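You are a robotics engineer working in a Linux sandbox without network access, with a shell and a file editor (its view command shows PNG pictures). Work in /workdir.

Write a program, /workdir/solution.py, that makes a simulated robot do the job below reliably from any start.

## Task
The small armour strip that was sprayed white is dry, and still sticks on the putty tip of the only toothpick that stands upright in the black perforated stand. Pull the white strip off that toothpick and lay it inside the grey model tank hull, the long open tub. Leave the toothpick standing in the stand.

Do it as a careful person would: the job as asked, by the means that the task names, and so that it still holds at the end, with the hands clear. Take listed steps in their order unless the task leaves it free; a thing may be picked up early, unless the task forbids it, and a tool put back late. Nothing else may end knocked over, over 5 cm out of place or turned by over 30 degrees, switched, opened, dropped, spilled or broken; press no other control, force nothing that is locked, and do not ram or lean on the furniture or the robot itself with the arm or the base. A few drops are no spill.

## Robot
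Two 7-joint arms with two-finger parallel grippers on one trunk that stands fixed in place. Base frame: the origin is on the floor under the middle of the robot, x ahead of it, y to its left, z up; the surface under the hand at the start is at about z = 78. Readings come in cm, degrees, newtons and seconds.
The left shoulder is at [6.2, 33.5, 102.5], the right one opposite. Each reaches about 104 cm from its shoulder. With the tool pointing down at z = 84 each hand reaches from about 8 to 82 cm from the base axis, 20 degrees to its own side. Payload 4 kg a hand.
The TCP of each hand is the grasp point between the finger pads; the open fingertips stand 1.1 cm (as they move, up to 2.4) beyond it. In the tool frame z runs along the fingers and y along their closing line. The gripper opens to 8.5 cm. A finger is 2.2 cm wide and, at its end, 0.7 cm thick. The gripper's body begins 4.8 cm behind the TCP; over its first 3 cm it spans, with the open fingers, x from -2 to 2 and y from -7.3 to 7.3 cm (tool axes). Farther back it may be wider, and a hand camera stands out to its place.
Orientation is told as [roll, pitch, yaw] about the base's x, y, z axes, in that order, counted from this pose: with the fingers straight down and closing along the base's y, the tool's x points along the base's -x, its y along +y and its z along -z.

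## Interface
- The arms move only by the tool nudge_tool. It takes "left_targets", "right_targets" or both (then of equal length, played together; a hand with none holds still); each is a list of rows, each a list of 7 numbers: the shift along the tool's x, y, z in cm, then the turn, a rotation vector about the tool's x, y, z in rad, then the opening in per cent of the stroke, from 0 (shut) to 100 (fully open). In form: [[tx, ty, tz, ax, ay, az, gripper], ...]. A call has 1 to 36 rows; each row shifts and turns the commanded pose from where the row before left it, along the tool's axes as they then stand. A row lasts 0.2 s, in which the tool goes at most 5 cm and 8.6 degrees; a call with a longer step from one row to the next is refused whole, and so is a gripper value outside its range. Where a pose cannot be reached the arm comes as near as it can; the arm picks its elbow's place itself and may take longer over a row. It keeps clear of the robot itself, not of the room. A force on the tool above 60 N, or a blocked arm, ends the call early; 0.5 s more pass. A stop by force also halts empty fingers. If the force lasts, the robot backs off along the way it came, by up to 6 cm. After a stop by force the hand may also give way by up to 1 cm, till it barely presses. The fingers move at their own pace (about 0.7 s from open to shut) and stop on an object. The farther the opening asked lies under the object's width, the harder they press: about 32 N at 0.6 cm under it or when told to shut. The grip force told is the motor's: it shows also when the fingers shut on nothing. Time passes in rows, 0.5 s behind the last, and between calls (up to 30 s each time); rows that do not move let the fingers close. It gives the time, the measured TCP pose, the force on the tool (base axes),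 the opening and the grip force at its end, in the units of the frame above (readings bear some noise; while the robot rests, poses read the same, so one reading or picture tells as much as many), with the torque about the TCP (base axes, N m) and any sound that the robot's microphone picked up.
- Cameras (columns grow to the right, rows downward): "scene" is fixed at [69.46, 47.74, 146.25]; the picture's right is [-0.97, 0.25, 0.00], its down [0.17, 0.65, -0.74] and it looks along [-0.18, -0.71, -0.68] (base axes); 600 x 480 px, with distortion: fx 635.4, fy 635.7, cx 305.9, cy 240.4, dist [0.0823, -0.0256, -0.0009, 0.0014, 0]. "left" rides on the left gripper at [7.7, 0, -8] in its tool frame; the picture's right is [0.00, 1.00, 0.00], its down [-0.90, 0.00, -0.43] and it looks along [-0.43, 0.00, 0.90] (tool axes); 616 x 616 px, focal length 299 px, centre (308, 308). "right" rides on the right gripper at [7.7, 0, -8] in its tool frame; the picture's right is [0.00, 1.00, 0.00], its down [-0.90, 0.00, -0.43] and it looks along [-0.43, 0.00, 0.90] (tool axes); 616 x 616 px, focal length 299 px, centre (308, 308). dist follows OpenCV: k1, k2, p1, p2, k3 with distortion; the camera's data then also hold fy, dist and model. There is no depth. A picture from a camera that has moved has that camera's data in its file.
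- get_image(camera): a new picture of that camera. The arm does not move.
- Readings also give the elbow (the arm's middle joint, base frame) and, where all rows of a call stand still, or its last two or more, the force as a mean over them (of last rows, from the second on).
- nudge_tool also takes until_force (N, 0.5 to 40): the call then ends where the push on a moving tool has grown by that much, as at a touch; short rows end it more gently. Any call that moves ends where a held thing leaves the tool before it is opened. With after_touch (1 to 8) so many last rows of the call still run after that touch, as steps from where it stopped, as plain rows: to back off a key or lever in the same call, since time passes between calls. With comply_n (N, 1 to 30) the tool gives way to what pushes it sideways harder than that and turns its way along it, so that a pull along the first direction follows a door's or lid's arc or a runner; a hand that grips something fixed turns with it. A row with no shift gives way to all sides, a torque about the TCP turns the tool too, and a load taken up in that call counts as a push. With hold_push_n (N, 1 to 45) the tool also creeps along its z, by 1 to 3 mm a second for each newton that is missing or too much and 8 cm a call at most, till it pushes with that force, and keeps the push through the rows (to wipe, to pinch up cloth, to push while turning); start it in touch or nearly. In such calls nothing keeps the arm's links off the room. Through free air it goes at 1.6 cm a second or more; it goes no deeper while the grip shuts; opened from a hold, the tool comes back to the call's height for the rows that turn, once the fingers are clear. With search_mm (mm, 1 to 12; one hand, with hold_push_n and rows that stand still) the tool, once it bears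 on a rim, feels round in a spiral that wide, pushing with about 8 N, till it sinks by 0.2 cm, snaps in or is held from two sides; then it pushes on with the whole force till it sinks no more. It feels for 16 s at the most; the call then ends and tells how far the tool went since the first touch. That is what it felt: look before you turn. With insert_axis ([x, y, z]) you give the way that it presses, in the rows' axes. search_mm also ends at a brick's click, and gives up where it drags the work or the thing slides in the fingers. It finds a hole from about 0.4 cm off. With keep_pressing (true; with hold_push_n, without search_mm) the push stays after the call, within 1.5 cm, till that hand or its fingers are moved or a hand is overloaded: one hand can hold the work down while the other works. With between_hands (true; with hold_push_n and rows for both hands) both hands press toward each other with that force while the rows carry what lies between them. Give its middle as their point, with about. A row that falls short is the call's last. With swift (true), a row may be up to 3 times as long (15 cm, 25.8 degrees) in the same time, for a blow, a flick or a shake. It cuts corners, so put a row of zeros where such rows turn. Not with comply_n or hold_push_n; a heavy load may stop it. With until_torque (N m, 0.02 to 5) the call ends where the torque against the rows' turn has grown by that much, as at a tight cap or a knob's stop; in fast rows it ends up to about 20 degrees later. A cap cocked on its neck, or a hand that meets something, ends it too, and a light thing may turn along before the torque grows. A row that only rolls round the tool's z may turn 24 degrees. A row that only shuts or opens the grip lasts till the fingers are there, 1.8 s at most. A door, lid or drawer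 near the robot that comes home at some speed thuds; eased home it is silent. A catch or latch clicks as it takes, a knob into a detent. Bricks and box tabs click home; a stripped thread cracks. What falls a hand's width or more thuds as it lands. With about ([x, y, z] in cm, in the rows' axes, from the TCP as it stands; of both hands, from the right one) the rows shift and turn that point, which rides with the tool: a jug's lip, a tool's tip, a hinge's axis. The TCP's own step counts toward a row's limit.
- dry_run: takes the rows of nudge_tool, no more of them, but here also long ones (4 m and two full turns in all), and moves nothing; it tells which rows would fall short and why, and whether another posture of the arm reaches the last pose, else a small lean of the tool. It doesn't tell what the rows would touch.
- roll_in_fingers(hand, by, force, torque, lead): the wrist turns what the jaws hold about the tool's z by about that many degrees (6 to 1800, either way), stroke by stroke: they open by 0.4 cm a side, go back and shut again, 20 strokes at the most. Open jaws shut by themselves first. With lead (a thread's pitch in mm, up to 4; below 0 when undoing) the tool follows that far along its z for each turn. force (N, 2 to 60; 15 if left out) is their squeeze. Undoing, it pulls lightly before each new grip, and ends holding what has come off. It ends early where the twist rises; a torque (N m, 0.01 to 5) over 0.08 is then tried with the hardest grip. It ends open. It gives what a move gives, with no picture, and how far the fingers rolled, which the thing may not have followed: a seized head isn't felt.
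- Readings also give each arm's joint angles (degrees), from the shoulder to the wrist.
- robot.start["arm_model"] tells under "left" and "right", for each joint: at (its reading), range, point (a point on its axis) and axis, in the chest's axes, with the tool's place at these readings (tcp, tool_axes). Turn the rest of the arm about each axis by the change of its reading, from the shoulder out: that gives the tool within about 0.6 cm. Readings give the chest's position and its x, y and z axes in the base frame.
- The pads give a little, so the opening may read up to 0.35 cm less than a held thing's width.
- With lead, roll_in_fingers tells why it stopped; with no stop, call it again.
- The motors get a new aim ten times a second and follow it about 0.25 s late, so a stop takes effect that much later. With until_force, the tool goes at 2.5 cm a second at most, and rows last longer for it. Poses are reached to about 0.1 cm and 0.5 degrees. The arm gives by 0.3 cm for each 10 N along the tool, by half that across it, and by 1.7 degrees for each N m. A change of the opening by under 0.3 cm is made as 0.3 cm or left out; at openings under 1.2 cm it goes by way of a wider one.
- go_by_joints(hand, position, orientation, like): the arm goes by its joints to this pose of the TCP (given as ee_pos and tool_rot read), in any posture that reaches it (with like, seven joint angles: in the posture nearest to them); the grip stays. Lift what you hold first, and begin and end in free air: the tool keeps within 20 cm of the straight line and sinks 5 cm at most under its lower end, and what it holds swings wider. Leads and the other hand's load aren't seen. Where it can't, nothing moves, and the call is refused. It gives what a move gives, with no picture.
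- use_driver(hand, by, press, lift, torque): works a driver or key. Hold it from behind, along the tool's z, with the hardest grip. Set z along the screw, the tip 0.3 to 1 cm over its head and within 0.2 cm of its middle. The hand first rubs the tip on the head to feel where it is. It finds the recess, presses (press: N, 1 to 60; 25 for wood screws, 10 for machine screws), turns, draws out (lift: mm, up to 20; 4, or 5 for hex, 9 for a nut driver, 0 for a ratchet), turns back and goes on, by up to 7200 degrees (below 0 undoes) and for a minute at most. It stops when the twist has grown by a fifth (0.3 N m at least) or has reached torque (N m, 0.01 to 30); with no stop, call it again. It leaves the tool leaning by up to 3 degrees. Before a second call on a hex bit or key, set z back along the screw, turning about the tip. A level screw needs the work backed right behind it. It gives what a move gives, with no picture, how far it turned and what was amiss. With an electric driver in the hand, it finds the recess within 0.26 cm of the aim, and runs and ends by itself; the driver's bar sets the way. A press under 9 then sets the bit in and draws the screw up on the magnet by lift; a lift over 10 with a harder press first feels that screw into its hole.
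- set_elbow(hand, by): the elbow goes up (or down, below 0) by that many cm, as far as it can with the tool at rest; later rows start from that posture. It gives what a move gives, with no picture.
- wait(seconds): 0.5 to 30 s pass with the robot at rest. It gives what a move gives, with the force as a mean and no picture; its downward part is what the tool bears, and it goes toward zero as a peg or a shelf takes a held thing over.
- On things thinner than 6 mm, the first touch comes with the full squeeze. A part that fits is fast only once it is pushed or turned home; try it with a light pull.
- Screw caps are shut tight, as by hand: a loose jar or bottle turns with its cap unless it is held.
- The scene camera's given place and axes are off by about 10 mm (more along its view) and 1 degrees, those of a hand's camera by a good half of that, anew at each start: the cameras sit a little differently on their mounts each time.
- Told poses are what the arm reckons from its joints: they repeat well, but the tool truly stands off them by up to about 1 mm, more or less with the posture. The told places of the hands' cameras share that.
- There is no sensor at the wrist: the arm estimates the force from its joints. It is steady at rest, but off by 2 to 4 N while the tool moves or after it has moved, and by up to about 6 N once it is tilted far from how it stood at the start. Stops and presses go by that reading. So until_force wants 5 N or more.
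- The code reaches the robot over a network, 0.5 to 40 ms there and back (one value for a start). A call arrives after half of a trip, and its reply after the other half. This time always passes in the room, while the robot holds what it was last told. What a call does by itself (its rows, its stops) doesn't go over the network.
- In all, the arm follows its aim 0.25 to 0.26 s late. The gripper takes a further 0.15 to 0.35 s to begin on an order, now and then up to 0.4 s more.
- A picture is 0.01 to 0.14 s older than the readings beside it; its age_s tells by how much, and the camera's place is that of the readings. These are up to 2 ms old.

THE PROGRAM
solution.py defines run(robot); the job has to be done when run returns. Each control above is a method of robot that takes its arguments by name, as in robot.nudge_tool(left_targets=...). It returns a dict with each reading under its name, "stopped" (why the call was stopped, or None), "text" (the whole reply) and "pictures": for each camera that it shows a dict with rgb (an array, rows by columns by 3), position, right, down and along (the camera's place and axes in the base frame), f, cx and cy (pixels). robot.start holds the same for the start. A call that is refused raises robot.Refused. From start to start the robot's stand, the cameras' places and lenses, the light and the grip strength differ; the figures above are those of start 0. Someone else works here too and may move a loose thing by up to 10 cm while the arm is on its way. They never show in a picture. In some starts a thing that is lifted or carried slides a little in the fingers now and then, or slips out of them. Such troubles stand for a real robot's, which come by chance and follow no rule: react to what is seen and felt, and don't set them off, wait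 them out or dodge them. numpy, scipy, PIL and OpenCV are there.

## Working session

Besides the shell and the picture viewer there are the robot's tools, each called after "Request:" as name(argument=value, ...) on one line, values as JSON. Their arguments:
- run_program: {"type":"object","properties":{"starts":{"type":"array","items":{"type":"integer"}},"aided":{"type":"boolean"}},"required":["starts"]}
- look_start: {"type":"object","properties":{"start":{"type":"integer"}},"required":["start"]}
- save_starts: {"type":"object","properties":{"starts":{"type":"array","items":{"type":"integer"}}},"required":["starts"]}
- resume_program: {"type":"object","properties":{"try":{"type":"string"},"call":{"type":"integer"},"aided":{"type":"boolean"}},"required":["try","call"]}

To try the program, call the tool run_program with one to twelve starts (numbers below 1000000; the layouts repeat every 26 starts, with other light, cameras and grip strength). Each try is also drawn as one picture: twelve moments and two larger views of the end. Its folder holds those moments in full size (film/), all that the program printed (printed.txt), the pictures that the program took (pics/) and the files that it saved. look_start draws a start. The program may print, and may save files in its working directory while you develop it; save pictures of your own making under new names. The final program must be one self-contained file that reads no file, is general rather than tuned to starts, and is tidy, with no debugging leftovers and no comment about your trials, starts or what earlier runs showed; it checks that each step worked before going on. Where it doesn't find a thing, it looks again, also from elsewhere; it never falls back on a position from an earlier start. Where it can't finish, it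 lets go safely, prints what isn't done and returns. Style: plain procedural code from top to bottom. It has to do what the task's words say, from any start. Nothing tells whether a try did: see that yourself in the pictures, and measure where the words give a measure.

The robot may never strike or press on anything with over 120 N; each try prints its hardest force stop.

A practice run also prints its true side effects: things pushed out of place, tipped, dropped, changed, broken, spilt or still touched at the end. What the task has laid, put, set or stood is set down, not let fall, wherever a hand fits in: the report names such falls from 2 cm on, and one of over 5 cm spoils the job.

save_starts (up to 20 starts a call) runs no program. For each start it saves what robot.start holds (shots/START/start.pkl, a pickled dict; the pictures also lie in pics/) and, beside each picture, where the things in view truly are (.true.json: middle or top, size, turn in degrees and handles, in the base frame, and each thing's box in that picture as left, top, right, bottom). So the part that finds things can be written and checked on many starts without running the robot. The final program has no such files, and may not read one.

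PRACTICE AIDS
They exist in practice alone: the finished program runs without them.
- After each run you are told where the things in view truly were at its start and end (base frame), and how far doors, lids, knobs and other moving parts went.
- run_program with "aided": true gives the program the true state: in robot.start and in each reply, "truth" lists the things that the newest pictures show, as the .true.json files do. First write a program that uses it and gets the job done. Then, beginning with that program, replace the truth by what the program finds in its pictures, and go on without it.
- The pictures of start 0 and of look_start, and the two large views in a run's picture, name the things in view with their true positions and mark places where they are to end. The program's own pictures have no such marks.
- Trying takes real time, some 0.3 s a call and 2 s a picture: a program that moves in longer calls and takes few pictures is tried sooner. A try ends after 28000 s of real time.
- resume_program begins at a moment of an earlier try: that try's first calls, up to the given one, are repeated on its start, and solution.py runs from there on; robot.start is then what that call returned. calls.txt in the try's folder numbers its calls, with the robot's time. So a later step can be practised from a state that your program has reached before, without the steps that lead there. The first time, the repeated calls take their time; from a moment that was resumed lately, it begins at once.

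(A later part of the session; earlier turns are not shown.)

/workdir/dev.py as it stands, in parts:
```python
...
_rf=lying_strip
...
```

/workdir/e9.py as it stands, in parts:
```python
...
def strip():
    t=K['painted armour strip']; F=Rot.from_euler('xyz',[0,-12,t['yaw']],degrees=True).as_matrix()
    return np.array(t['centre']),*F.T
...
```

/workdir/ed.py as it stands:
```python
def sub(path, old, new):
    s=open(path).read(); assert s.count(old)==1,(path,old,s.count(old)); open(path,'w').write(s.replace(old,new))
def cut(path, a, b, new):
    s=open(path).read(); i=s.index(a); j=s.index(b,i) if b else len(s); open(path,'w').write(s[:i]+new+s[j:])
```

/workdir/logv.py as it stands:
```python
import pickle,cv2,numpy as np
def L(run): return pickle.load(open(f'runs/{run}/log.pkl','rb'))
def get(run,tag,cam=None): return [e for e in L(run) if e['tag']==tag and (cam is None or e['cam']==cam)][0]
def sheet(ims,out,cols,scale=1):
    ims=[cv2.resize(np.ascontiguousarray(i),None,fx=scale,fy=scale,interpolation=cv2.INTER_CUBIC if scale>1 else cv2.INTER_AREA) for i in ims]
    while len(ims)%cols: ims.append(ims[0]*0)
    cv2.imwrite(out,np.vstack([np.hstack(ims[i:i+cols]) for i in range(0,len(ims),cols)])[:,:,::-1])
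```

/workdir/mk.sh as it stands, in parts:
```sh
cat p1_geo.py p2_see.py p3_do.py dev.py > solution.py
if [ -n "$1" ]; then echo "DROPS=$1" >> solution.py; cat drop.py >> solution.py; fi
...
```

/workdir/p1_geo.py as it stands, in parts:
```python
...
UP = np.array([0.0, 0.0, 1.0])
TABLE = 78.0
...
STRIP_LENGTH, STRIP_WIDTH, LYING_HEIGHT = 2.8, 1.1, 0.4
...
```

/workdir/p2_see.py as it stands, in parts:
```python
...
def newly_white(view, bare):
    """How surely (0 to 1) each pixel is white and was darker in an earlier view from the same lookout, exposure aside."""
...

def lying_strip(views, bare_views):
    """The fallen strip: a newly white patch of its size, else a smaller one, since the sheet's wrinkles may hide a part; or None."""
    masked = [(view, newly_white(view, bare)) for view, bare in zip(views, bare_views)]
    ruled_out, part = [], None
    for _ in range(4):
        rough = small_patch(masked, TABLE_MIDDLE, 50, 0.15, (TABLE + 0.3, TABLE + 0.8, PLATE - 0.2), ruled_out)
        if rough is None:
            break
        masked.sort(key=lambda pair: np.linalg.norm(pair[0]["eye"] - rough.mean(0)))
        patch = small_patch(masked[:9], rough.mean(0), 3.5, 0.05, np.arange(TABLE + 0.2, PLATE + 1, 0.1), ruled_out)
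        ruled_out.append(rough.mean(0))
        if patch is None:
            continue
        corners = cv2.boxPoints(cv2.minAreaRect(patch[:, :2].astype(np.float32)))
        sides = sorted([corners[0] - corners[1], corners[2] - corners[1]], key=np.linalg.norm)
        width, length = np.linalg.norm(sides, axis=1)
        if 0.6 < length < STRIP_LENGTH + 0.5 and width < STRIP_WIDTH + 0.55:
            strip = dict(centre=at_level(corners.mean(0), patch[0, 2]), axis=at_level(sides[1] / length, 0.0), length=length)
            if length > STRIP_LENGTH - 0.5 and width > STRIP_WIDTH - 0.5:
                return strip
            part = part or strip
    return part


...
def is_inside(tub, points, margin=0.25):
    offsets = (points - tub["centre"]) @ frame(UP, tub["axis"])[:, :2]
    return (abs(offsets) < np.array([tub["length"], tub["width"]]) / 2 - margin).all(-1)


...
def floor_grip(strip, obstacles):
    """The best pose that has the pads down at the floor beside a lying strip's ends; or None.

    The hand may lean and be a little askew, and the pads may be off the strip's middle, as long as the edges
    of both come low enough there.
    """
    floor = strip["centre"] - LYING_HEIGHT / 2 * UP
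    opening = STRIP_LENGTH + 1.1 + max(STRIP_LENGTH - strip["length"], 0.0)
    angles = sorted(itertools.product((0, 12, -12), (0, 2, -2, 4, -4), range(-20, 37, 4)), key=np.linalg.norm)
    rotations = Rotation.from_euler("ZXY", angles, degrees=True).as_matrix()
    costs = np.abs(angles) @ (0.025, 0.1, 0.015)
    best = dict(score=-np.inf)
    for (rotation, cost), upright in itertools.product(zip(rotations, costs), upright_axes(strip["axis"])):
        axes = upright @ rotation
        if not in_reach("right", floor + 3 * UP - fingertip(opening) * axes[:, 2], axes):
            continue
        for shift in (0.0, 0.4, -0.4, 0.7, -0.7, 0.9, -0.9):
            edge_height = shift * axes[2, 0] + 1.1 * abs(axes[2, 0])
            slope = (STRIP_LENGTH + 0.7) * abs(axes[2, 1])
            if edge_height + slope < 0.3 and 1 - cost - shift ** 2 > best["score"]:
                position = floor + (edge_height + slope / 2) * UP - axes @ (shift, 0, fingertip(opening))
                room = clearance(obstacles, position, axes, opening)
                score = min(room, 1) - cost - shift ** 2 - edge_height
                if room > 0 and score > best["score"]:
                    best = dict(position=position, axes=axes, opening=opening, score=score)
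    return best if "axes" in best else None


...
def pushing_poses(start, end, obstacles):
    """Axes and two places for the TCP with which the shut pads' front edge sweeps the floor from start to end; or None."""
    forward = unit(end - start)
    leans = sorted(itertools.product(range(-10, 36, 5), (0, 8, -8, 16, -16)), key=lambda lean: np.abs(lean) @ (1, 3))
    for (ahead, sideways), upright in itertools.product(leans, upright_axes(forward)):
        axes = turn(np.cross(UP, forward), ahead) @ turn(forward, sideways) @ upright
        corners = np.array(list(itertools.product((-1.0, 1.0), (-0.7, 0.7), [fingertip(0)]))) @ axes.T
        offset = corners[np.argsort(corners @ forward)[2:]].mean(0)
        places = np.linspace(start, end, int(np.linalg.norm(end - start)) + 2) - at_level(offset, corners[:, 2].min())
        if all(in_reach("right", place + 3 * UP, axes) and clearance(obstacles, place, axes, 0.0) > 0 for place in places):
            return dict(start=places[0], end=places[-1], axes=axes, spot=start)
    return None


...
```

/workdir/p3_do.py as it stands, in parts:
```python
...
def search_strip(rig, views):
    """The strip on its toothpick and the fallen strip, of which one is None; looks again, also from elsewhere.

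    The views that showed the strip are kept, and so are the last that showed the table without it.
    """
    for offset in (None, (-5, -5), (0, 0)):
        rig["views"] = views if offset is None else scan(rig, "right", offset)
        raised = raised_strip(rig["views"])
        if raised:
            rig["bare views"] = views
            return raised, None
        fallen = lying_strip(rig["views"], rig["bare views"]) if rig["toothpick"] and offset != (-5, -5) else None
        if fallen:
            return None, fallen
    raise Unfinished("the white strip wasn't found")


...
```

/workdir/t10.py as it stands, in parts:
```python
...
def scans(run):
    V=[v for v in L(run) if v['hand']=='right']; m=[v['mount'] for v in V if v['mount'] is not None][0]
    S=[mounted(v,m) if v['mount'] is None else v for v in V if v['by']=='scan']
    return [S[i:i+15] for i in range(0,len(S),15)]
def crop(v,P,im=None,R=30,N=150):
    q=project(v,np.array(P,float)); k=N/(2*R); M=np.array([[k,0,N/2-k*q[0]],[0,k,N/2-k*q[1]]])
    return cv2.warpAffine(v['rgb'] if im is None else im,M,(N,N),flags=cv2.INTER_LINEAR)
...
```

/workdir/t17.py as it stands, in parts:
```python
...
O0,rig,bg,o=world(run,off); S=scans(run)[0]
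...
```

```bash
cd /workdir; cat dev.py; echo -------; cat drop.py; echo ------; cat ed.py; echo -----; cat t17.py; echo ----; cat t18.py; ls runs | tail -5
```

```text
import pickle, sys
np.set_printoptions(precision=2,suppress=True,linewidth=200)
_log=[]; _look=look; _run=run; _R={}
def _P(*a): print(*a,end='; ')
def look(rig,hand):
    v=_look(rig,hand); f=sys._getframe(1)
    while f.f_code.co_name in('look_from','<listcomp>'): f=f.f_back
    _log.append(dict(v,hand=hand,t=rig['now']['t'],by=f.f_code.co_name,mount=rig['mount'].get(hand))); _R['rig']=rig; return v
_set=set_opening
def set_opening(rig,hand,w):
    _set(rig,hand,w)
    if w<2.7 and w!=PINCH_OPEN: _P(hand[0],gap(rig,hand),rig['now'][hand+'_grasp_force'])
def run(robot):
    try: _run(robot)
    finally:
        if _R['rig'].get('dev_lost') or 'let go' not in _R['rig']['state']: pickle.dump(_log,open('log.pkl','wb'))
_rf=lying_strip
def lying_strip(views,first):
    b=_rf(views,first); rig=_R['rig']; rig['dev_lost']=1; print('\nt',round(rig['now']['t']),end=' ')
    _P(*((b['centre'].round(1),round(np.degrees(np.arctan2(b['axis'][1],b['axis'][0]))%180),round(float(b['length']),1)) if b else ('none',)))
    if 'truth' in rig['robot'].start:
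        _P('true',[(t['centre'],t['yaw']%180) for t in rig['robot'].get_image(camera='scene')['truth'] if 'strip' in t['name']])
    return b
_fd=feel_down
def feel_down(rig,p,a):
    r=_fd(rig,p,a); _P('grip' if rig['opening']['right'] else 'push','lean',np.degrees(np.arcsin(a[2,:2])).round(),'dz',round(pose(rig,'right')[0][2]-p[2],2),r); return r
_sl=push_on_floor
def push_on_floor(rig,push):
    _P('by',(push['end']-push['start'])[:2].round(1)); _sl(rig,push)
_mv=move
def move(rig,hand,*a,**k):
    try: return _mv(rig,hand,*a,**k)
    except Slipped: _P('SLIP',pose(rig,'right')[0].round()); raise
_bn=blob_near
def blob_near(view,p,tol):
    b=_bn(view,p,tol)
    if sys._getframe(1).f_code.co_name=='lies_in_hull': print('Y' if b else 'n',end='')
    return b

_cr=carrying_route
def carrying_route(s,g,o):
    r=_cr(s,g,o); _P('route',*[p.round().astype(int) for p,a in r]); return r
_ft=find_tub
def find_tub(tub,views,around,radius):
    r=_ft(tub,views,around,radius)
    if not r and len(views)<9: _P('NOTUB',sys._getframe(1).f_code.co_name)
    return r
-------

_carry=carry
def carry(rig,obstacles):
    if not DROPS or not holds_strip(rig): return _carry(rig,obstacles)
    x,y,z,th=DROPS.pop(0)
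    off=np.round((rig['toothpick']['foot'][:2]-[74.7,-22])/5)*5
    p=np.array([x+off[0],y+off[1],z]); a=frame(-UP,turn(UP,th)[:,0])
    rise(rig,'right',102)
    move_leaning(rig,'right',np.append(p[:2],102),a); move_leaning(rig,'right',p,a)
    set_opening(rig,'right',4.0); raise Slipped()
------
def sub(path, old, new):
    s=open(path).read(); assert s.count(old)==1,(path,old,s.count(old)); open(path,'w').write(s.replace(old,new))
def cut(path, a, b, new):
    s=open(path).read(); i=s.index(a); j=s.index(b,i) if b else len(s); open(path,'w').write(s[:i]+new+s[j:])
-----
import os; os.environ['OMP_NUM_THREADS']='1'; os.environ['OPENBLAS_NUM_THREADS']='1'
exec(open('t12.py').read().split("if __name__=='__main__':\n  ims")[0])
cv2.setNumThreads(0)
from multiprocessing import Pool
run,off=WORLDS[int(sys.argv[1])]
O0,rig,bg,o=world(run,off); S=scans(run)[0]
stand=find_tub(STAND,nearest(S,rig['toothpick']['foot'],9),rig['toothpick']['foot'],9); hull=rig['hull']
LOW=np.vstack([low_things(S,np.array([x,y,78.])+o) for x,y in((62,-28),(63.5,-8),(76,-8),(76,12),(61,10),(80,-24))]); LOW=LOW[np.unique(np.round(LOW/0.3),axis=0,return_index=True)[1]]
for tub in(stand,hull): LOW=LOW[~is_inside(tub,LOW,-1.0)]
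O=np.vstack([O0,with_margin(LOW,0.15)])
def job(k):
    r=np.random.default_rng(k)
    while True:
        c=np.array([r.uniform(61.5,82),r.uniform(-28,20),78.2])+o; ax=turn(UP,r.uniform(0,180))[:,0]
        if is_inside(stand,c): c[2]=79.5
        if is_inside(hull,c): continue
        if np.linalg.norm(O[O[:,2]<82.5,None,:2]-(c+np.outer([-1,0,1],ax))[:,:2],axis=2).min()>0.6: break
    s=dict(centre=c,axis=ax,length=2.8); way=[s]; tried=[]; t=time.time()
    for n in range(6):
        ob=O[np.linalg.norm(O[:,:2]-s['centre'][:2],axis=1)<25]
        g=floor_grip(s,ob)
        if g: return way,round(np.degrees(np.arccos(-g['axes'][2,2]))),time.time()-t
        p=floor_push(s,ob,tried)
        if not p: break
        tried.append(p['spot']); d=complex(*(p['end']-p['start'])[:2]); f=d/abs(d)
        P,H=simulate_pushes(s,complex(*p['spot'][:2])+f*np.arange(0,abs(d),0.05)[:,None]+0.15*r.normal()*1j*f,np.array([f]))
        h=H[-1,0]*np.exp(0.15j*r.normal()); s=dict(s,centre=np.array([P[-1,0].real,P[-1,0].imag,c[2]]),axis=np.array([h.real,h.imag,0])); way.append(s)
    return way,None,time.time()-t
with Pool(2) as P: R=P.map(job,range(int(sys.argv[2])),1)
print('pushes',np.bincount([len(w)-1 for w,l,t in R if l is not None]),'stuck',sum(l is None for w,l,t in R),'leans/5',np.bincount([l//5 for w,l,t in R if l is not None]),'t',np.percentile([t for w,l,t in R],[50,90,100]))
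around=np.array([68,-4.])+o[:2]; im=np.full((1000,1000,3),60,np.uint8)
im=draw(im,O[:,:3],around,35,0.07)[::-1].copy()
q=lambda p:tuple(((p[:2]-around+35)/0.07).astype(int).tolist())
for w,l,t in R:
    s=w[0]; cv2.line(im,q(s['centre']-s['axis']*1.2),q(s['centre']+s['axis']*1.2),(255,0,255) if l is None else (80,160,255) if len(w)>1 else (0,255,0) if l<11 else (0,130,0),3)
    for a,b in zip(w,w[1:]): cv2.line(im,q(a['centre']),q(b['centre']),(200,200,200),1)
sheet([im[::-1,200:800]],'m1.png',1,1)
----
exec(open('t10.py').read().split("if __name__")[0])
for run in sys.argv[1:]:
    S=scans(run); print(run,end=' ')
    for N in S[1:]:
        b=lying_strip(N,S[0]); print(*((b['centre'].round(1),round(np.degrees(np.arctan2(b['axis'][1],b['axis'][0]))%180),round(float(b['length']),1)) if b else ('none',)),end='; ')
    print()
038_start4
039_start4
040_start3
040_start7
041_start0
```

```bash
cd /workdir; mkdir -p v4; cp p1_geo.py p2_see.py p3_do.py v4/
cat > /tmp/e.py <<'EOF'
import sys; sys.path.insert(0,'/workdir')
from ed import *
cut('p2_see.py','    The hand may lean and be a little askew','    best = dict(score=-np.inf)','''    The hand may lean, and the pads may be off the strip's middle, as long as the edges of both come low enough there.
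    The upright hand may be a little askew.
    """
    floor = strip["centre"] - LYING_HEIGHT / 2 * UP
    opening = STRIP_LENGTH + 1.1 + max(STRIP_LENGTH - strip["length"], 0.0)
    angles = sorted([*itertools.product([0], (0, 2, -2), range(-20, 37, 4)), (12, 0, 0), (-12, 0, 0)], key=np.linalg.norm)
    rotations = Rotation.from_euler("ZXY", angles, degrees=True).as_matrix()
    costs = np.abs(angles) @ (0.04, 0.15, 0.005)
''')
sub('p2_see.py','''        for shift in (0.0, 0.4, -0.4, 0.7, -0.7, 0.9, -0.9):''','''        for shift in (0.0, 0.3, -0.3, 0.55, -0.55, 0.75, -0.75, 0.9, -0.9):''')
sub('p2_see.py','''            if edge_height + slope < 0.3 and 1 - cost - shift ** 2 > best["score"]:''','''            drawback = cost + shift ** 2 + 4 * edge_height
            if edge_height + slope < 0.22 and 1 - drawback > best["score"]:''')
sub('p2_see.py','''                score = min(room, 1) - cost - shift ** 2 - edge_height''','''                score = min(room, 1) - drawback''')
sub('p2_see.py','(0, 8, -8, 16, -16))','(0, 4, -4, 8, -8))')
sub('p2_see.py','def lying_strip(views, bare_views):','def lying_strip(views, bare_views, hull):')
sub('p2_see.py','''        if patch is None:
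            continue
        corners''','''        if patch is None or patch[0, 2] > TABLE + 1.3 and is_inside(hull, patch, -1.0).any():  # the hull's own walls shine
            continue
        corners''')
sub('p3_do.py','lying_strip(rig["views"], rig["bare views"])','lying_strip(rig["views"], rig["bare views"], rig["hull"])')
sub('dev.py','def lying_strip(views,first):\n    b=_rf(views,first);','def lying_strip(views,first,hull):\n    b=_rf(views,first,hull);')
EOF
python3 /tmp/e.py; bash mk.sh; time python3 t17.py 0 120
```

```text
pushes [56 34  4  1] stuck 25 leans/5 [31 12 14  6 12  9  7  4] t [ 1.74 13.25 32.51]
real	3m54.800s
user	7m32.175s
sys	0m0.804s
```

View /workdir/m1.png

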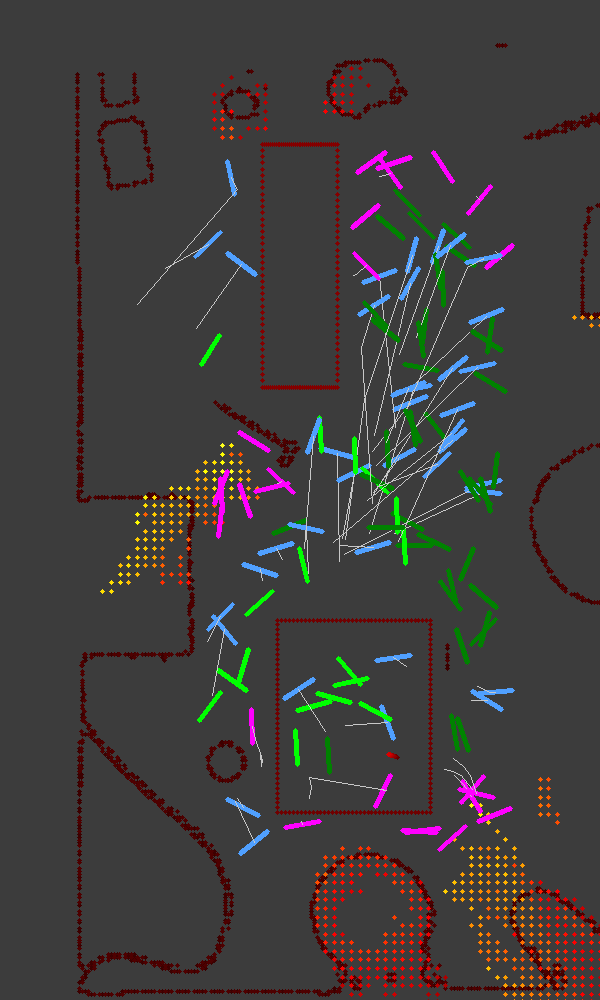

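Request:
run_program(starts=[2,6,9,11,17], aided=true)

```text
start 2: the program ran to its end; ended at 116 s after 84 calls; force stops 0; side effects: none; picture: runs/042_start2/film.png
truly, at the start (base frame, cm): toothpick with putty middle [69.5, -16.9, 81.3], turned -10.0 degrees; airbrush trigger middle [55.5, 0.4, 92.0], turned to -0.0 degrees (shut 0.0, open 22.0); airbrush middle [54.1, -0.5, 90.8], turned -134.0 degrees; airbrush needle stop middle [49.5, -5.5, 93.9], turned to 0.0 degrees (shut 0.0, open 270.0); braided air hose middle [52.3, -28.0, 79.9]; model stowage box middle [51.0, 25.0, 79.0], turned -80.0 degrees; airbrush cup lid middle [58.0, -17.5, 78.5], turned -90.0 degrees; toothpick with putty middle [59.9, 6.1, 78.3], turned 59.0 degrees; airbrush holder middle [52.7, -3.6, 85.2], turned -90.0 degrees; spray-out pot middle [68.0, -28.0, 82.3], turned -90.0 degrees; model tank hull middle [63.0, 17.4, 79.6], turned -90.0 degrees; small bent armour plate middle [62.4, 4.1, 78.5], turned 59.0 degrees; painted armour strip middle [68.4, -16.6, 84.3], turned -10.0 degrees; mixing cup middle [59.0, 28.5, 80.0], turned -90.0 degrees; long side armour plate middle [50.3, 31.9, 78.2], turned -84.0 degrees; pressure knob middle [59.5, -58.0, 91.6], turned to 150.0 degrees (shut 0.0, open 300.0)
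truly, at the end (base frame, cm): toothpick with putty middle [69.4, -16.9, 81.3], turned -10.0 degrees; painted armour strip middle [62.9, 15.6, 78.5], turned -90.0 degrees; model tank hull middle [63.2, 17.5, 79.6], turned -90.0 degrees; airbrush trigger middle [55.5, 0.4, 92.0], turned to -0.0 degrees (shut 0.0, open 22.0); airbrush middle [54.1, -0.5, 90.8], turned -134.0 degrees; toothpick with putty middle [59.9, 6.1, 78.3], turned 59.0 degrees; small bent armour plate middle [62.4, 4.1, 78.5], turned 59.0 degrees; paint jar cap middle [67.0, 29.5, 82.6], turned -98.0 degrees; mixing cup middle [59.0, 28.5, 80.0], turned -90.0 degrees; paint jar middle [67.0, 29.5, 80.5], turned -98.0 degrees; model stowage box middle [51.0, 25.0, 79.0], turned -80.0 degrees; paint jar cap middle [68.2, 35.3, 82.6], turned -86.0 degrees; mixing cup middle [58.0, 34.5, 80.0], turned -90.0 degrees; paint jar middle [68.2, 35.3, 80.5], turned -86.0 degrees; long side armour plate middle [50.3, 31.9, 78.2], turned -84.0 degrees; airbrush holder middle [52.7, -3.6, 85.2], turned -90.0 degrees
truly, parts that move: airbrush trigger turns from 0 (shut) to 22 (open) degrees: -0 at the start, -0 to -0 on the way, -0 at the end; airbrush needle stop turns from 0 (shut) to 270 (open) degrees: 0 at the start, 0 to 0 on the way, 0 at the end; pressure knob turns from 0 (shut) to 300 (open) degrees: 150 at the start, 150 to 150 on the way, 150 at the end; compressor switch turns from -12 (shut) to 12 (open) degrees: 12 at the start, 12 to 12 on the way, 12 at the end; shaker cup slides from 0 (shut) to 4 (open) mm: -0 at the start, -0 to -0 on the way, -0 at the end; turntable platter turns from 0 (shut) to 360 (open) degrees: 0 at the start, 0 to 0 on the way, 0 at the end; extractor switch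 turns from -12 (shut) to 12 (open) degrees: -12 at the start, -12 to -12 on the way, -12 at the end
r 2.76 17.8; l 0.21 25.2; route [71  5 85] [63 16 85]; YYThe strip lies in the hull.

start 6: the program ran to its end; ended at 727 s after 543 calls; force stops 0; side effects: none; picture: runs/042_start6/film.png
truly, at the start (base frame, cm): toothpick with putty middle [74.5, -21.9, 81.3], turned -10.0 degrees; model stowage box middle [56.0, 20.0, 79.0], turned -80.0 degrees; airbrush trigger middle [60.5, -4.7, 92.0], turned to -0.0 degrees (shut 0.0, open 22.0); long side armour plate middle [55.3, 26.9, 78.2], turned -84.0 degrees; airbrush middle [59.1, -5.5, 90.8], turned -134.0 degrees; mixing cup middle [64.0, 23.5, 80.0], turned -90.0 degrees; airbrush needle stop middle [54.5, -10.5, 93.9], turned to 0.0 degrees (shut 0.0, open 270.0); mixing cup middle [63.0, 29.5, 80.0], turned -90.0 degrees; paint jar cap middle [72.0, 24.5, 82.6], turned -98.0 degrees; model tank hull middle [68.0, 12.4, 79.6], turned -90.0 degrees; short side armour plate middle [56.3, 34.7, 78.2], turned -98.0 degrees; paint jar middle [72.0, 24.5, 80.5], turned -98.0 degrees; mixing cup middle [64.5, 35.5, 80.0], turned -90.0 degrees; braided air hose middle [57.3, -33.0, 79.9]; paint jar cap middle [73.2, 30.3, 82.6], turned -86.0 degrees; toothpick with putty middle [64.9, 1.1, 78.3], turned 59.0 degrees
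truly, at the end (base frame, cm): toothpick with putty middle [74.5, -21.9, 81.3], turned -14.0 degrees; airbrush trigger middle [60.5, -4.7, 92.0], turned to -0.0 degrees (shut 0.0, open 22.0); airbrush middle [59.1, -5.5, 90.8], turned -134.0 degrees; paint jar cap middle [72.0, 24.5, 82.6], turned -98.0 degrees; model tank hull middle [67.9, 12.4, 79.6], turned -91.0 degrees; painted armour strip middle [66.5, 8.9, 78.5], turned -102.0 degrees; mixing cup middle [64.0, 23.5, 80.0], turned -90.0 degrees; paint jar middle [72.0, 24.5, 80.5], turned -98.0 degrees; paint jar cap middle [73.2, 30.3, 82.6], turned -86.0 degrees; model stowage box middle [56.0, 20.0, 79.0], turned -80.0 degrees; airbrush needle stop middle [54.5, -10.5, 93.9], turned to 0.0 degrees (shut 0.0, open 270.0); toothpick with putty middle [64.9, 1.1, 78.3], turned 59.0 degrees; mixing cup middle [63.0, 29.5, 80.0], turned -90.0 degrees; paint jar middle [73.2, 30.3, 80.5], turned -86.0 degrees; small bent armour plate middle [67.4, -0.9, 78.5], turned 59.0 degrees; paint jar cap middle [72.0, 36.1, 82.6], turned -74.0 degrees
truly, parts that move: airbrush trigger turns from 0 (shut) to 22 (open) degrees: -0 at the start, -0 to -0 on the way, -0 at the end; airbrush needle stop turns from 0 (shut) to 270 (open) degrees: 0 at the start, 0 to 0 on the way, 0 at the end; pressure knob turns from 0 (shut) to 300 (open) degrees: 150 at the start, 150 to 150 on the way, 150 at the end; shaker cup slides from 0 (shut) to 4 (open) mm: -0 at the start, -0 to -0 on the way, -0 at the end; compressor switch turns from -12 (shut) to 12 (open) degrees: 12 at the start, 12 to 12 on the way, 12 at the end; turntable platter turns from 0 (shut) to 360 (open) degrees: 0 at the start, 0 to 0 on the way, 0 at the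 end; extractor switch turns from -12 (shut) to 12 (open) degrees: -12 at the start, -12 to -12 on the way, -12 at the end
r 2.76 18.8; l 0.2 18.5; route [82  6 85] [68 11 85]; SLIP [78. -5. 87.]; 
t 133 [76.3 -8.2 78.3] 91 2.7; true []; grip lean [12.  0.] dz 0.16 True; r 2.59 2.0; r 2.59 17.3; SLIP [75. -8. 85.]; 
t 193 [77.6 -8.4 78.4] 124 2.5; true []; grip lean [12.  0.] dz 0.13 True; r 2.68 18.7; route [78  4 85] [68 11 85]; SLIP [69. 10. 85.]; 
t 260 [73.7  8.2 78.5] 54 2.6; true [([73.5, 8.2, 78.2], 31.0)]; by [  1.7 -11.4]; push lean [  7. -30.] dz 0.0 True; 
t 328 [73.9  5.8 78.5] 27 2.7; true [([74.0, 5.9, 78.2], 26.0)]; by [ -0.7 -11.5]; push lean [ -0. -35.] dz -0.03 True; 
t 400 [74.3  1.3 78.3] 26 2.9; true [([74.4, 1.1, 78.2], 25.0)]; by [ -3.8 -10.9]; push lean [ -0. -25.] dz 0.01 True; 
t 468 [73.4 -4.7 78.6] 161 2.8; true []; grip lean [32.  0.] dz 0.14 True; r 2.76 18.2; route [82 -1 85] [68 11 85]; SLIP [68. 11. 85.]; 
t 539 none; true [([66.6, 8.9, 78.5], 79.0)]; 
t 600 [66.7  9.  78.7] 79 2.7; true [([66.6, 8.9, 78.5], 79.0)]; grip lean [12.  0.] dz 2.41 False; 
t 656 none; true [([66.5, 8.9, 78.5], 78.0)]; 
t 717 none; true [([66.5, 8.9, 78.5], 78.0)]; Not done: the strip fell into the hull instead of being set down; the white strip wasn't found.

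start 9: the program ran to its end; ended at 162 s after 114 calls; force stops 0; side effects: none; picture: runs/042_start9/film.png
truly, at the start (base frame, cm): toothpick with putty middle [74.5, -21.9, 81.3], turned -10.0 degrees; airbrush needle stop middle [54.5, -10.5, 93.9], turned to 0.0 degrees (shut 0.0, open 270.0); airbrush trigger middle [60.5, -4.7, 92.0], turned to -0.0 degrees (shut 0.0, open 22.0); airbrush middle [59.1, -5.5, 90.8], turned -134.0 degrees; model stowage box middle [56.0, 20.0, 79.0], turned -80.0 degrees; braided air hose middle [57.3, -33.0, 79.9]; long side armour plate middle [55.3, 26.9, 78.2], turned -84.0 degrees; mixing cup middle [64.0, 23.5, 80.0], turned -90.0 degrees; mixing cup middle [63.0, 29.5, 80.0], turned -90.0 degrees; model tank hull middle [68.0, 12.4, 79.6], turned -90.0 degrees; short side armour plate middle [56.3, 34.7, 78.2], turned -98.0 degrees; airbrush cup lid middle [63.0, -22.5, 78.5], turned -90.0 degrees; toothpick with putty middle [64.9, 1.1, 78.3], turned 59.0 degrees; paint jar cap middle [72.0, 24.5, 82.6], turned -98.0 degrees; airbrush holder middle [57.7, -8.6, 85.2], turned -90.0 degrees; small bent armour plate middle [67.4, -0.9, 78.5], turned 59.0 degrees
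truly, at the end (base frame, cm): toothpick with putty middle [74.6, -21.9, 81.3], turned -15.0 degrees; airbrush trigger middle [60.5, -4.7, 92.0], turned to -0.0 degrees (shut 0.0, open 22.0); airbrush middle [59.1, -5.5, 90.8], turned -134.0 degrees; paint jar cap middle [72.0, 24.5, 82.6], turned -98.0 degrees; model tank hull middle [68.0, 12.4, 79.6], turned -90.0 degrees; painted armour strip middle [67.0, 9.9, 78.5], turned 68.0 degrees; mixing cup middle [64.0, 23.5, 80.0], turned -90.0 degrees; paint jar middle [72.0, 24.5, 80.5], turned -98.0 degrees; paint jar cap middle [73.2, 30.3, 82.6], turned -86.0 degrees; model stowage box middle [56.0, 20.0, 79.0], turned -80.0 degrees; airbrush needle stop middle [54.5, -10.5, 93.9], turned to 0.0 degrees (shut 0.0, open 270.0); toothpick with putty middle [64.9, 1.1, 78.3], turned 59.0 degrees; mixing cup middle [63.0, 29.5, 80.0], turned -90.0 degrees; paint jar middle [73.2, 30.3, 80.5], turned -86.0 degrees; small bent armour plate middle [67.4, -0.9, 78.5], turned 59.0 degrees; paint jar cap middle [72.0, 36.1, 82.6], turned -74.0 degrees
truly, parts that move: airbrush needle stop turns from 0 (shut) to 270 (open) degrees: 0 at the start, 0 to 0 on the way, 0 at the end; airbrush trigger turns from 0 (shut) to 22 (open) degrees: -0 at the start, -0 to -0 on the way, -0 at the end; pressure knob turns from 0 (shut) to 300 (open) degrees: 150 at the start, 150 to 150 on the way, 150 at the end; shaker cup slides from 0 (shut) to 4 (open) mm: -0 at the start, -0 to -0 on the way, -0 at the end; turntable platter turns from 0 (shut) to 360 (open) degrees: 0 at the start, 0 to 0 on the way, 0 at the end; extractor switch turns from -12 (shut) to 12 (open) degrees: -12 at the start, -12 to -12 on the way, -12 at the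 end
r 2.75 19.2; l 0.19 18.7; route [76  1 85] [68 11 85]; SLIP [68. 10. 83.]; 
t 138 [ 58.1 -60.9  78.2] 52 2.7; true [([67.0, 9.9, 78.5], 68.0)]; Not done: the strip isn't laid in the hull; it fell to [ 58. -61.  78.], where the hand can't get at it.

start 11: the program ran to its end; ended at 116 s after 84 calls; force stops 0; side effects: none; picture: runs/042_start11/film.png
truly, at the start (base frame, cm): toothpick with putty middle [69.5, -16.9, 81.3], turned -10.0 degrees; airbrush trigger middle [55.5, 0.4, 92.0], turned to -0.0 degrees (shut 0.0, open 22.0); airbrush middle [54.1, -0.5, 90.8], turned -134.0 degrees; airbrush needle stop middle [49.5, -5.5, 93.9], turned to 0.0 degrees (shut 0.0, open 270.0); model stowage box middle [51.0, 25.0, 79.0], turned -80.0 degrees; model tank hull middle [63.0, 17.4, 79.6], turned -90.0 degrees; mixing cup middle [59.0, 28.5, 80.0], turned -90.0 degrees; toothpick with putty middle [59.9, 6.1, 78.3], turned 59.0 degrees; paint jar cap middle [67.0, 29.5, 82.6], turned -98.0 degrees; small bent armour plate middle [62.4, 4.1, 78.5], turned 59.0 degrees; long side armour plate middle [50.3, 31.9, 78.2], turned -84.0 degrees; mixing cup middle [58.0, 34.5, 80.0], turned -90.0 degrees; paint jar middle [67.0, 29.5, 80.5], turned -98.0 degrees; airbrush holder middle [52.7, -3.6, 85.2], turned -90.0 degrees; paint jar cap middle [68.2, 35.3, 82.6], turned -86.0 degrees; paint jar middle [68.2, 35.3, 80.5], turned -86.0 degrees
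truly, at the end (base frame, cm): toothpick with putty middle [69.5, -16.9, 81.3], turned -11.0 degrees; painted armour strip middle [62.9, 15.3, 78.5], turned -89.0 degrees; model tank hull middle [63.0, 17.4, 79.6], turned -90.0 degrees; airbrush trigger middle [55.5, 0.4, 92.0], turned to -0.0 degrees (shut 0.0, open 22.0); airbrush middle [54.1, -0.5, 90.8], turned -134.0 degrees; toothpick with putty middle [59.9, 6.1, 78.3], turned 59.0 degrees; small bent armour plate middle [62.4, 4.1, 78.5], turned 59.0 degrees; paint jar cap middle [67.0, 29.5, 82.6], turned -98.0 degrees; mixing cup middle [59.0, 28.5, 80.0], turned -90.0 degrees; paint jar middle [67.0, 29.5, 80.5], turned -98.0 degrees; model stowage box middle [51.0, 25.0, 79.0], turned -80.0 degrees; airbrush needle stop middle [49.5, -5.5, 93.9], turned to 0.0 degrees (shut 0.0, open 270.0); paint jar cap middle [68.2, 35.3, 82.6], turned -86.0 degrees; mixing cup middle [58.0, 34.5, 80.0], turned -90.0 degrees; paint jar middle [68.2, 35.3, 80.5], turned -86.0 degrees; long side armour plate middle [50.3, 31.9, 78.2], turned -84.0 degrees
truly, parts that move: airbrush trigger turns from 0 (shut) to 22 (open) degrees: -0 at the start, -0 to -0 on the way, -0 at the end; airbrush needle stop turns from 0 (shut) to 270 (open) degrees: 0 at the start, 0 to 0 on the way, 0 at the end; pressure knob turns from 0 (shut) to 300 (open) degrees: 150 at the start, 150 to 150 on the way, 150 at the end; compressor switch turns from -12 (shut) to 12 (open) degrees: 12 at the start, 12 to 12 on the way, 12 at the end; shaker cup slides from 0 (shut) to 4 (open) mm: -0 at the start, -0 to -0 on the way, -0 at the end; turntable platter turns from 0 (shut) to 360 (open) degrees: 0 at the start, 0 to 0 on the way, 0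 at the end; extractor switch turns from -12 (shut) to 12 (open) degrees: -12 at the start, -12 to -12 on the way, -12 at the end
r 2.76 18.3; l 0.2 32.5; route [71  2 85] [63 16 85]; YYThe strip lies in the hull.

start 17: the program ran to its end; ended at 116 s after 84 calls; force stops 0; side effects: none; picture: runs/042_start17/film.png
truly, at the start (base frame, cm): toothpick with putty middle [69.5, -16.9, 81.3], turned -10.0 degrees; airbrush trigger middle [55.5, 0.4, 92.0], turned to -0.0 degrees (shut 0.0, open 22.0); airbrush middle [54.1, -0.5, 90.8], turned -134.0 degrees; airbrush needle stop middle [49.5, -5.5, 93.9], turned to 0.0 degrees (shut 0.0, open 270.0); model stowage box middle [51.0, 25.0, 79.0], turned -80.0 degrees; model tank hull middle [63.0, 17.4, 79.6], turned -90.0 degrees; mixing cup middle [59.0, 28.5, 80.0], turned -90.0 degrees; toothpick with putty middle [59.9, 6.1, 78.3], turned 59.0 degrees; paint jar cap middle [67.0, 29.5, 82.6], turned -98.0 degrees; small bent armour plate middle [62.4, 4.1, 78.5], turned 59.0 degrees; long side armour plate middle [50.3, 31.9, 78.2], turned -84.0 degrees; mixing cup middle [58.0, 34.5, 80.0], turned -90.0 degrees; braided air hose middle [52.3, -28.0, 79.9]; paint jar middle [67.0, 29.5, 80.5], turned -98.0 degrees; airbrush holder middle [52.7, -3.6, 85.2], turned -90.0 degrees; paint jar cap middle [68.2, 35.3, 82.6], turned -86.0 degrees
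truly, at the end (base frame, cm): toothpick with putty middle [69.5, -17.0, 81.3], turned -10.0 degrees; model tank hull middle [63.0, 17.5, 79.6], turned -90.0 degrees; painted armour strip middle [62.7, 15.9, 78.5], turned -89.0 degrees; airbrush trigger middle [55.5, 0.4, 92.0], turned to -0.0 degrees (shut 0.0, open 22.0); airbrush middle [54.1, -0.5, 90.8], turned -134.0 degrees; toothpick with putty middle [59.9, 6.1, 78.3], turned 59.0 degrees; paint jar cap middle [67.0, 29.5, 82.6], turned -98.0 degrees; mixing cup middle [59.0, 28.5, 80.0], turned -90.0 degrees; small bent armour plate middle [62.4, 4.1, 78.5], turned 59.0 degrees; paint jar middle [67.0, 29.5, 80.5], turned -98.0 degrees; model stowage box middle [51.0, 25.0, 79.0], turned -80.0 degrees; paint jar cap middle [68.2, 35.3, 82.6], turned -86.0 degrees; mixing cup middle [58.0, 34.5, 80.0], turned -90.0 degrees; airbrush needle stop middle [49.5, -5.5, 93.9], turned to 0.0 degrees (shut 0.0, open 270.0); paint jar middle [68.2, 35.3, 80.5], turned -86.0 degrees; long side armour plate middle [50.3, 31.9, 78.2], turned -84.0 degrees
truly, parts that move: airbrush trigger turns from 0 (shut) to 22 (open) degrees: -0 at the start, -0 to -0 on the way, -0 at the end; airbrush needle stop turns from 0 (shut) to 270 (open) degrees: 0 at the start, 0 to 0 on the way, 0 at the end; pressure knob turns from 0 (shut) to 300 (open) degrees: 150 at the start, 150 to 150 on the way, 150 at the end; compressor switch turns from -12 (shut) to 12 (open) degrees: 12 at the start, 12 to 12 on the way, 12 at the end; shaker cup slides from 0 (shut) to 4 (open) mm: -0 at the start, -0 to -0 on the way, -0 at the end; turntable platter turns from 0 (shut) to 360 (open) degrees: 0 at the start, 0 to 0 on the way, 0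 at the end; extractor switch turns from -12 (shut) to 12 (open) degrees: -12 at the start, -12 to -12 on the way, -12 at the end
r 2.75 17.6; l 0.2 24.0; route [68  5 85] [63 16 85]; YYThe strip lies in the hull.
```

```bash
cd /workdir; cat t10.py | head -60; echo ------; cat t12.py | head -50; ls runs/042_start6 runs/042_start9
```

```text
exec(open('off.py').read())
import sys
def scans(run):
    V=[v for v in L(run) if v['hand']=='right']; m=[v['mount'] for v in V if v['mount'] is not None][0]
    S=[mounted(v,m) if v['mount'] is None else v for v in V if v['by']=='scan']
    return [S[i:i+15] for i in range(0,len(S),15)]
def crop(v,P,im=None,R=30,N=150):
    q=project(v,np.array(P,float)); k=N/(2*R); M=np.array([[k,0,N/2-k*q[0]],[0,k,N/2-k*q[1]]])
    return cv2.warpAffine(v['rgb'] if im is None else im,M,(N,N),flags=cv2.INTER_LINEAR)
if __name__=='__main__':
    S=scans('034_start1'); F=S[0]; N=S[4]; masks=[newly_white(v,f) for v,f in zip(N,F)]
    rows=[]
    for P in([58.6,-55,78.3],[72.4,11.4,78.3]):
        sc=[crop(v,P,m,12).sum()/39 for v,m in zip(N,masks)]; print(np.round(sc))
        idx=np.argsort(sc)[::-1][:7]
        rows+=[crop(F[i],P) for i in idx]
        for i in idx:
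            im=N[i]['rgb'].copy(); im[masks[i]>0]=(255,0,0); rows.append(crop(N[i],P,im))
    sheet(rows,'m1.png',7)
------
exec(open('t10.py').read().split("if __name__")[0])
exec(open('t2.py').read().split("if __name__")[0].split("\n",1)[1])
exec(open('p3_do.py').read())
import os
def world(run,off):
    if os.path.exists(f'/tmp/{run}.pkl'): return pickle.load(open(f'/tmp/{run}.pkl','rb'))
    S=scans(run)[0]; o=np.array([*off,0.])
    rig=dict(hull=dict(HULL,centre=np.array([68,12.4,78])+o,axis=np.array([0,1.,0])),blocked=[],toothpick=dict(top=np.array([74.2,-21.8,84.2])+o,foot=np.array([74.8,-22,79.6])+o))
    t=time.time(); O=map_obstacles(dict(rig,views=S)); print('map',round(time.time()-t,1))
    bg=np.median([topview(v,TABLE_MIDDLE,42,st=0.12) for v in S[5:12]],0).astype(np.uint8)
    pickle.dump((O,rig,bg,o),open(f'/tmp/{run}.pkl','wb')); return O,rig,bg,o
WORLDS=[('032_start0',(0,0)),('034_start1',(0,5)),('034_start2',(-5,5))]
q=lambda p:tuple(((p[:2]-TABLE_MIDDLE[:2]+42)/0.12).astype(int).tolist())
def rooms(poses,O):
    out=[]
    for (a,A),(b,B) in zip(poses,poses[1:]):
        r=Rotation.from_matrix(A.T@B).as_rotvec()
        out.append(round(float(min(clearance(O,a+s*(b-a),A@Rotation.from_rotvec(s*r).as_matrix(),2.8) for s in np.linspace(0,1,15))),1))
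    return out
if __name__=='__main__':
  ims=[]
  for run,off in WORLDS:
    O,rig,bg,o=world(run,off)
    pl,al=laying_pose(rig['hull']); goal=(at_level(pl,CARRY_HEIGHT),al)
    sl=np.radians(35); a0=frame(np.array([0,np.sin(sl),-np.cos(sl)]),UP); p0=np.array([73.4,-21.6,87.3])+o-1.85*a0[:,2]
    t=time.time(); R=carrying_route((p0,a0),goal,O); print(run,round(time.time()-t,1),[p.round(1).tolist() for p,a in R],R[1][1][:,2],rooms([(p0,a0)]+R,O),'tall',rooms([(p0,a0)]+R,O[O[:,2]>83.5]))
    im=draw(bg,O[:,:3],TABLE_MIDDLE,42,0.12)[::-1].copy()
    for (a,_),(b,_) in zip(R,R[1:]): cv2.line(im,q(a),q(b),(0,255,0),2)
    ims.append(im[::-1,170:])
  sheet(ims,'m1.png',3,0.85)
runs/042_start6:
calls.txt
film
film.png
log.pkl
pics
printed.txt
solution.py

runs/042_start9:
calls.txt
film
film.png
log.pkl
pics
printed.txt
solution.py
```

```bash
cd /workdir; cat off.py; cat > t21.py <<'EOF'
exec(open('t10.py').read().split("if __name__")[0])
rows=[]
for run,k,P in (('042_start9',1,[67,9.9,78.5]),('042_start6',-1,[66.5,8.9,78.5])):
    S=scans(run); F=S[0]; N=S[k]
    idx=np.argsort([np.linalg.norm(v['eye']-P) for v in N])[:9]
    rows+=[crop(F[i],P,R=45,N=130) for i in idx]+[crop(N[i],P,R=45,N=130) for i in idx]
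    rows+=[crop(N[i],P,(np.dstack([newly_white(N[i],F[i])]*3)*255).astype(np.uint8),R=45,N=130) for i in idx]
sheet(rows,'m1.png',9)
EOF
python3 t21.py
```

```text
import pickle,time
exec(open('p1_geo.py').read()+open('p2_see.py').read())
from logv import *
np.set_printoptions(precision=2,suppress=True,linewidth=200)
RUNS=['012_start%d'%i for i in range(3)]+['013_start%d'%i for i in range(3,11)]
def mk(e):
    c=e['pic']
    return dict(rgb=c['rgb'],f=c['f'],centre=np.array([c['cx'],c['cy']])-.5,eye=np.array(c['position'],float),axes=np.column_stack([c['right'],c['down'],c['along']]),tool=e['pose'],gap=e['gap'],tag=e['tag'],cam=e['cam'],truth=e['truth'])
def views(run):
    V=[mk(e) for e in L(run)]; M={}
    for h in('left','right'): M[h]=fit_mount([v for v in V if v['cam']==h and v['gap']>8.3][:3])
    return {(v['tag'],v['cam'][0]):mounted(v,M[v['cam']]) for v in V},M
def T(v,name): return [t for t in v['truth'] if t['name']==name]
```

View /workdir/m1.png

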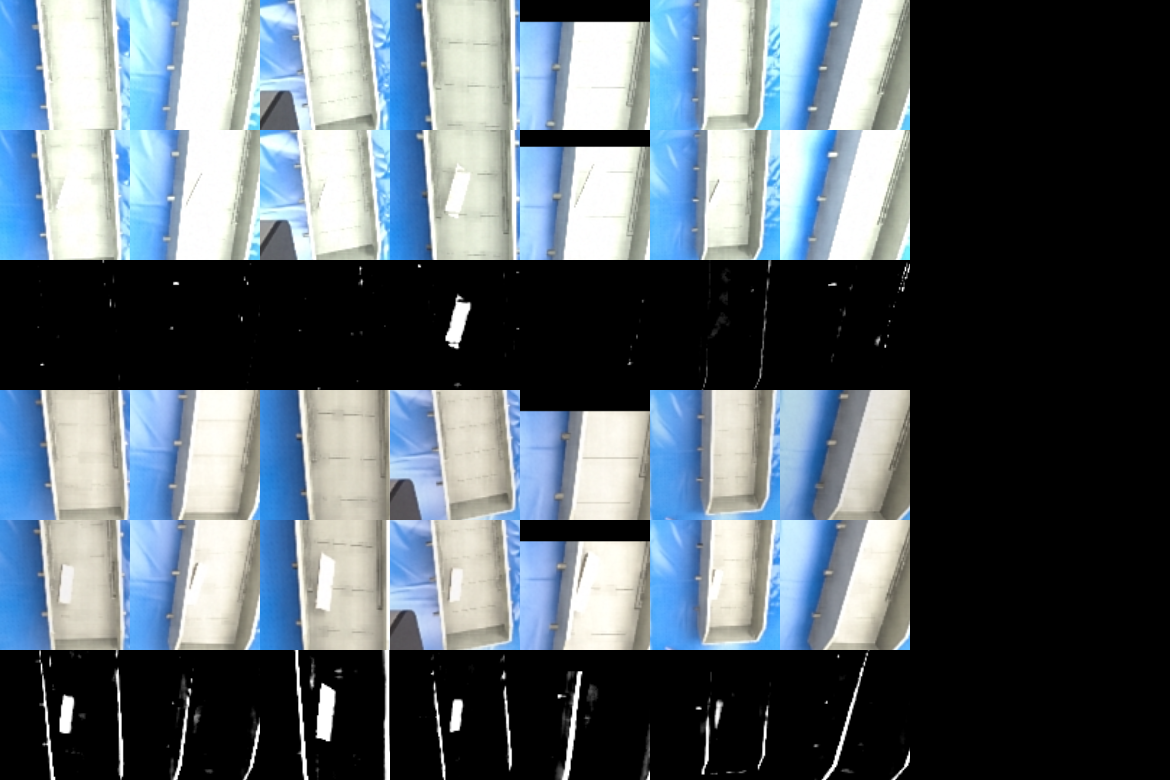

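```bash
cd /workdir; ls runs/042_start9/pics | tail -5;  ls runs/042_start9/pics | grep scene; ls runs/042_start6/pics | grep scene; cat logv.py; cat runs/042_start9/pics/000_scene.json | head -40
```

```text
128_right.png
131_right.json
131_right.png
132_scene.json
132_scene.png
000_scene.json
000_scene.png
132_scene.json
132_scene.png
000_scene.json
000_scene.png
126_scene.json
126_scene.png
176_scene.json
176_scene.png
225_scene.json
225_scene.png
274_scene.json
274_scene.png
322_scene.json
322_scene.png
369_scene.json
369_scene.png
416_scene.json
416_scene.png
478_scene.json
478_scene.png
522_scene.json
522_scene.png
584_scene.json
584_scene.png
import pickle,cv2,numpy as np
def L(run): return pickle.load(open(f'runs/{run}/log.pkl','rb'))
def get(run,tag,cam=None): return [e for e in L(run) if e['tag']==tag and (cam is None or e['cam']==cam)][0]
def sheet(ims,out,cols,scale=1):
    ims=[cv2.resize(np.ascontiguousarray(i),None,fx=scale,fy=scale,interpolation=cv2.INTER_CUBIC if scale>1 else cv2.INTER_AREA) for i in ims]
    while len(ims)%cols: ims.append(ims[0]*0)
    cv2.imwrite(out,np.vstack([np.hstack(ims[i:i+cols]) for i in range(0,len(ims),cols)])[:,:,::-1])
{"position": [85.67, -44.32, 156.5], "right": [0.7335, 0.6797, 0.0], "down": [0.5455, -0.5887, -0.5966], "along": [-0.4055, 0.4376, -0.8025], "f": 554.7, "cx": 305.9, "cy": 240.4, "fy": 555.0, "dist": [0.0823, -0.0256, -0.0009, 0.0014, 0], "model": "radial", "age_s": 0.099}
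```

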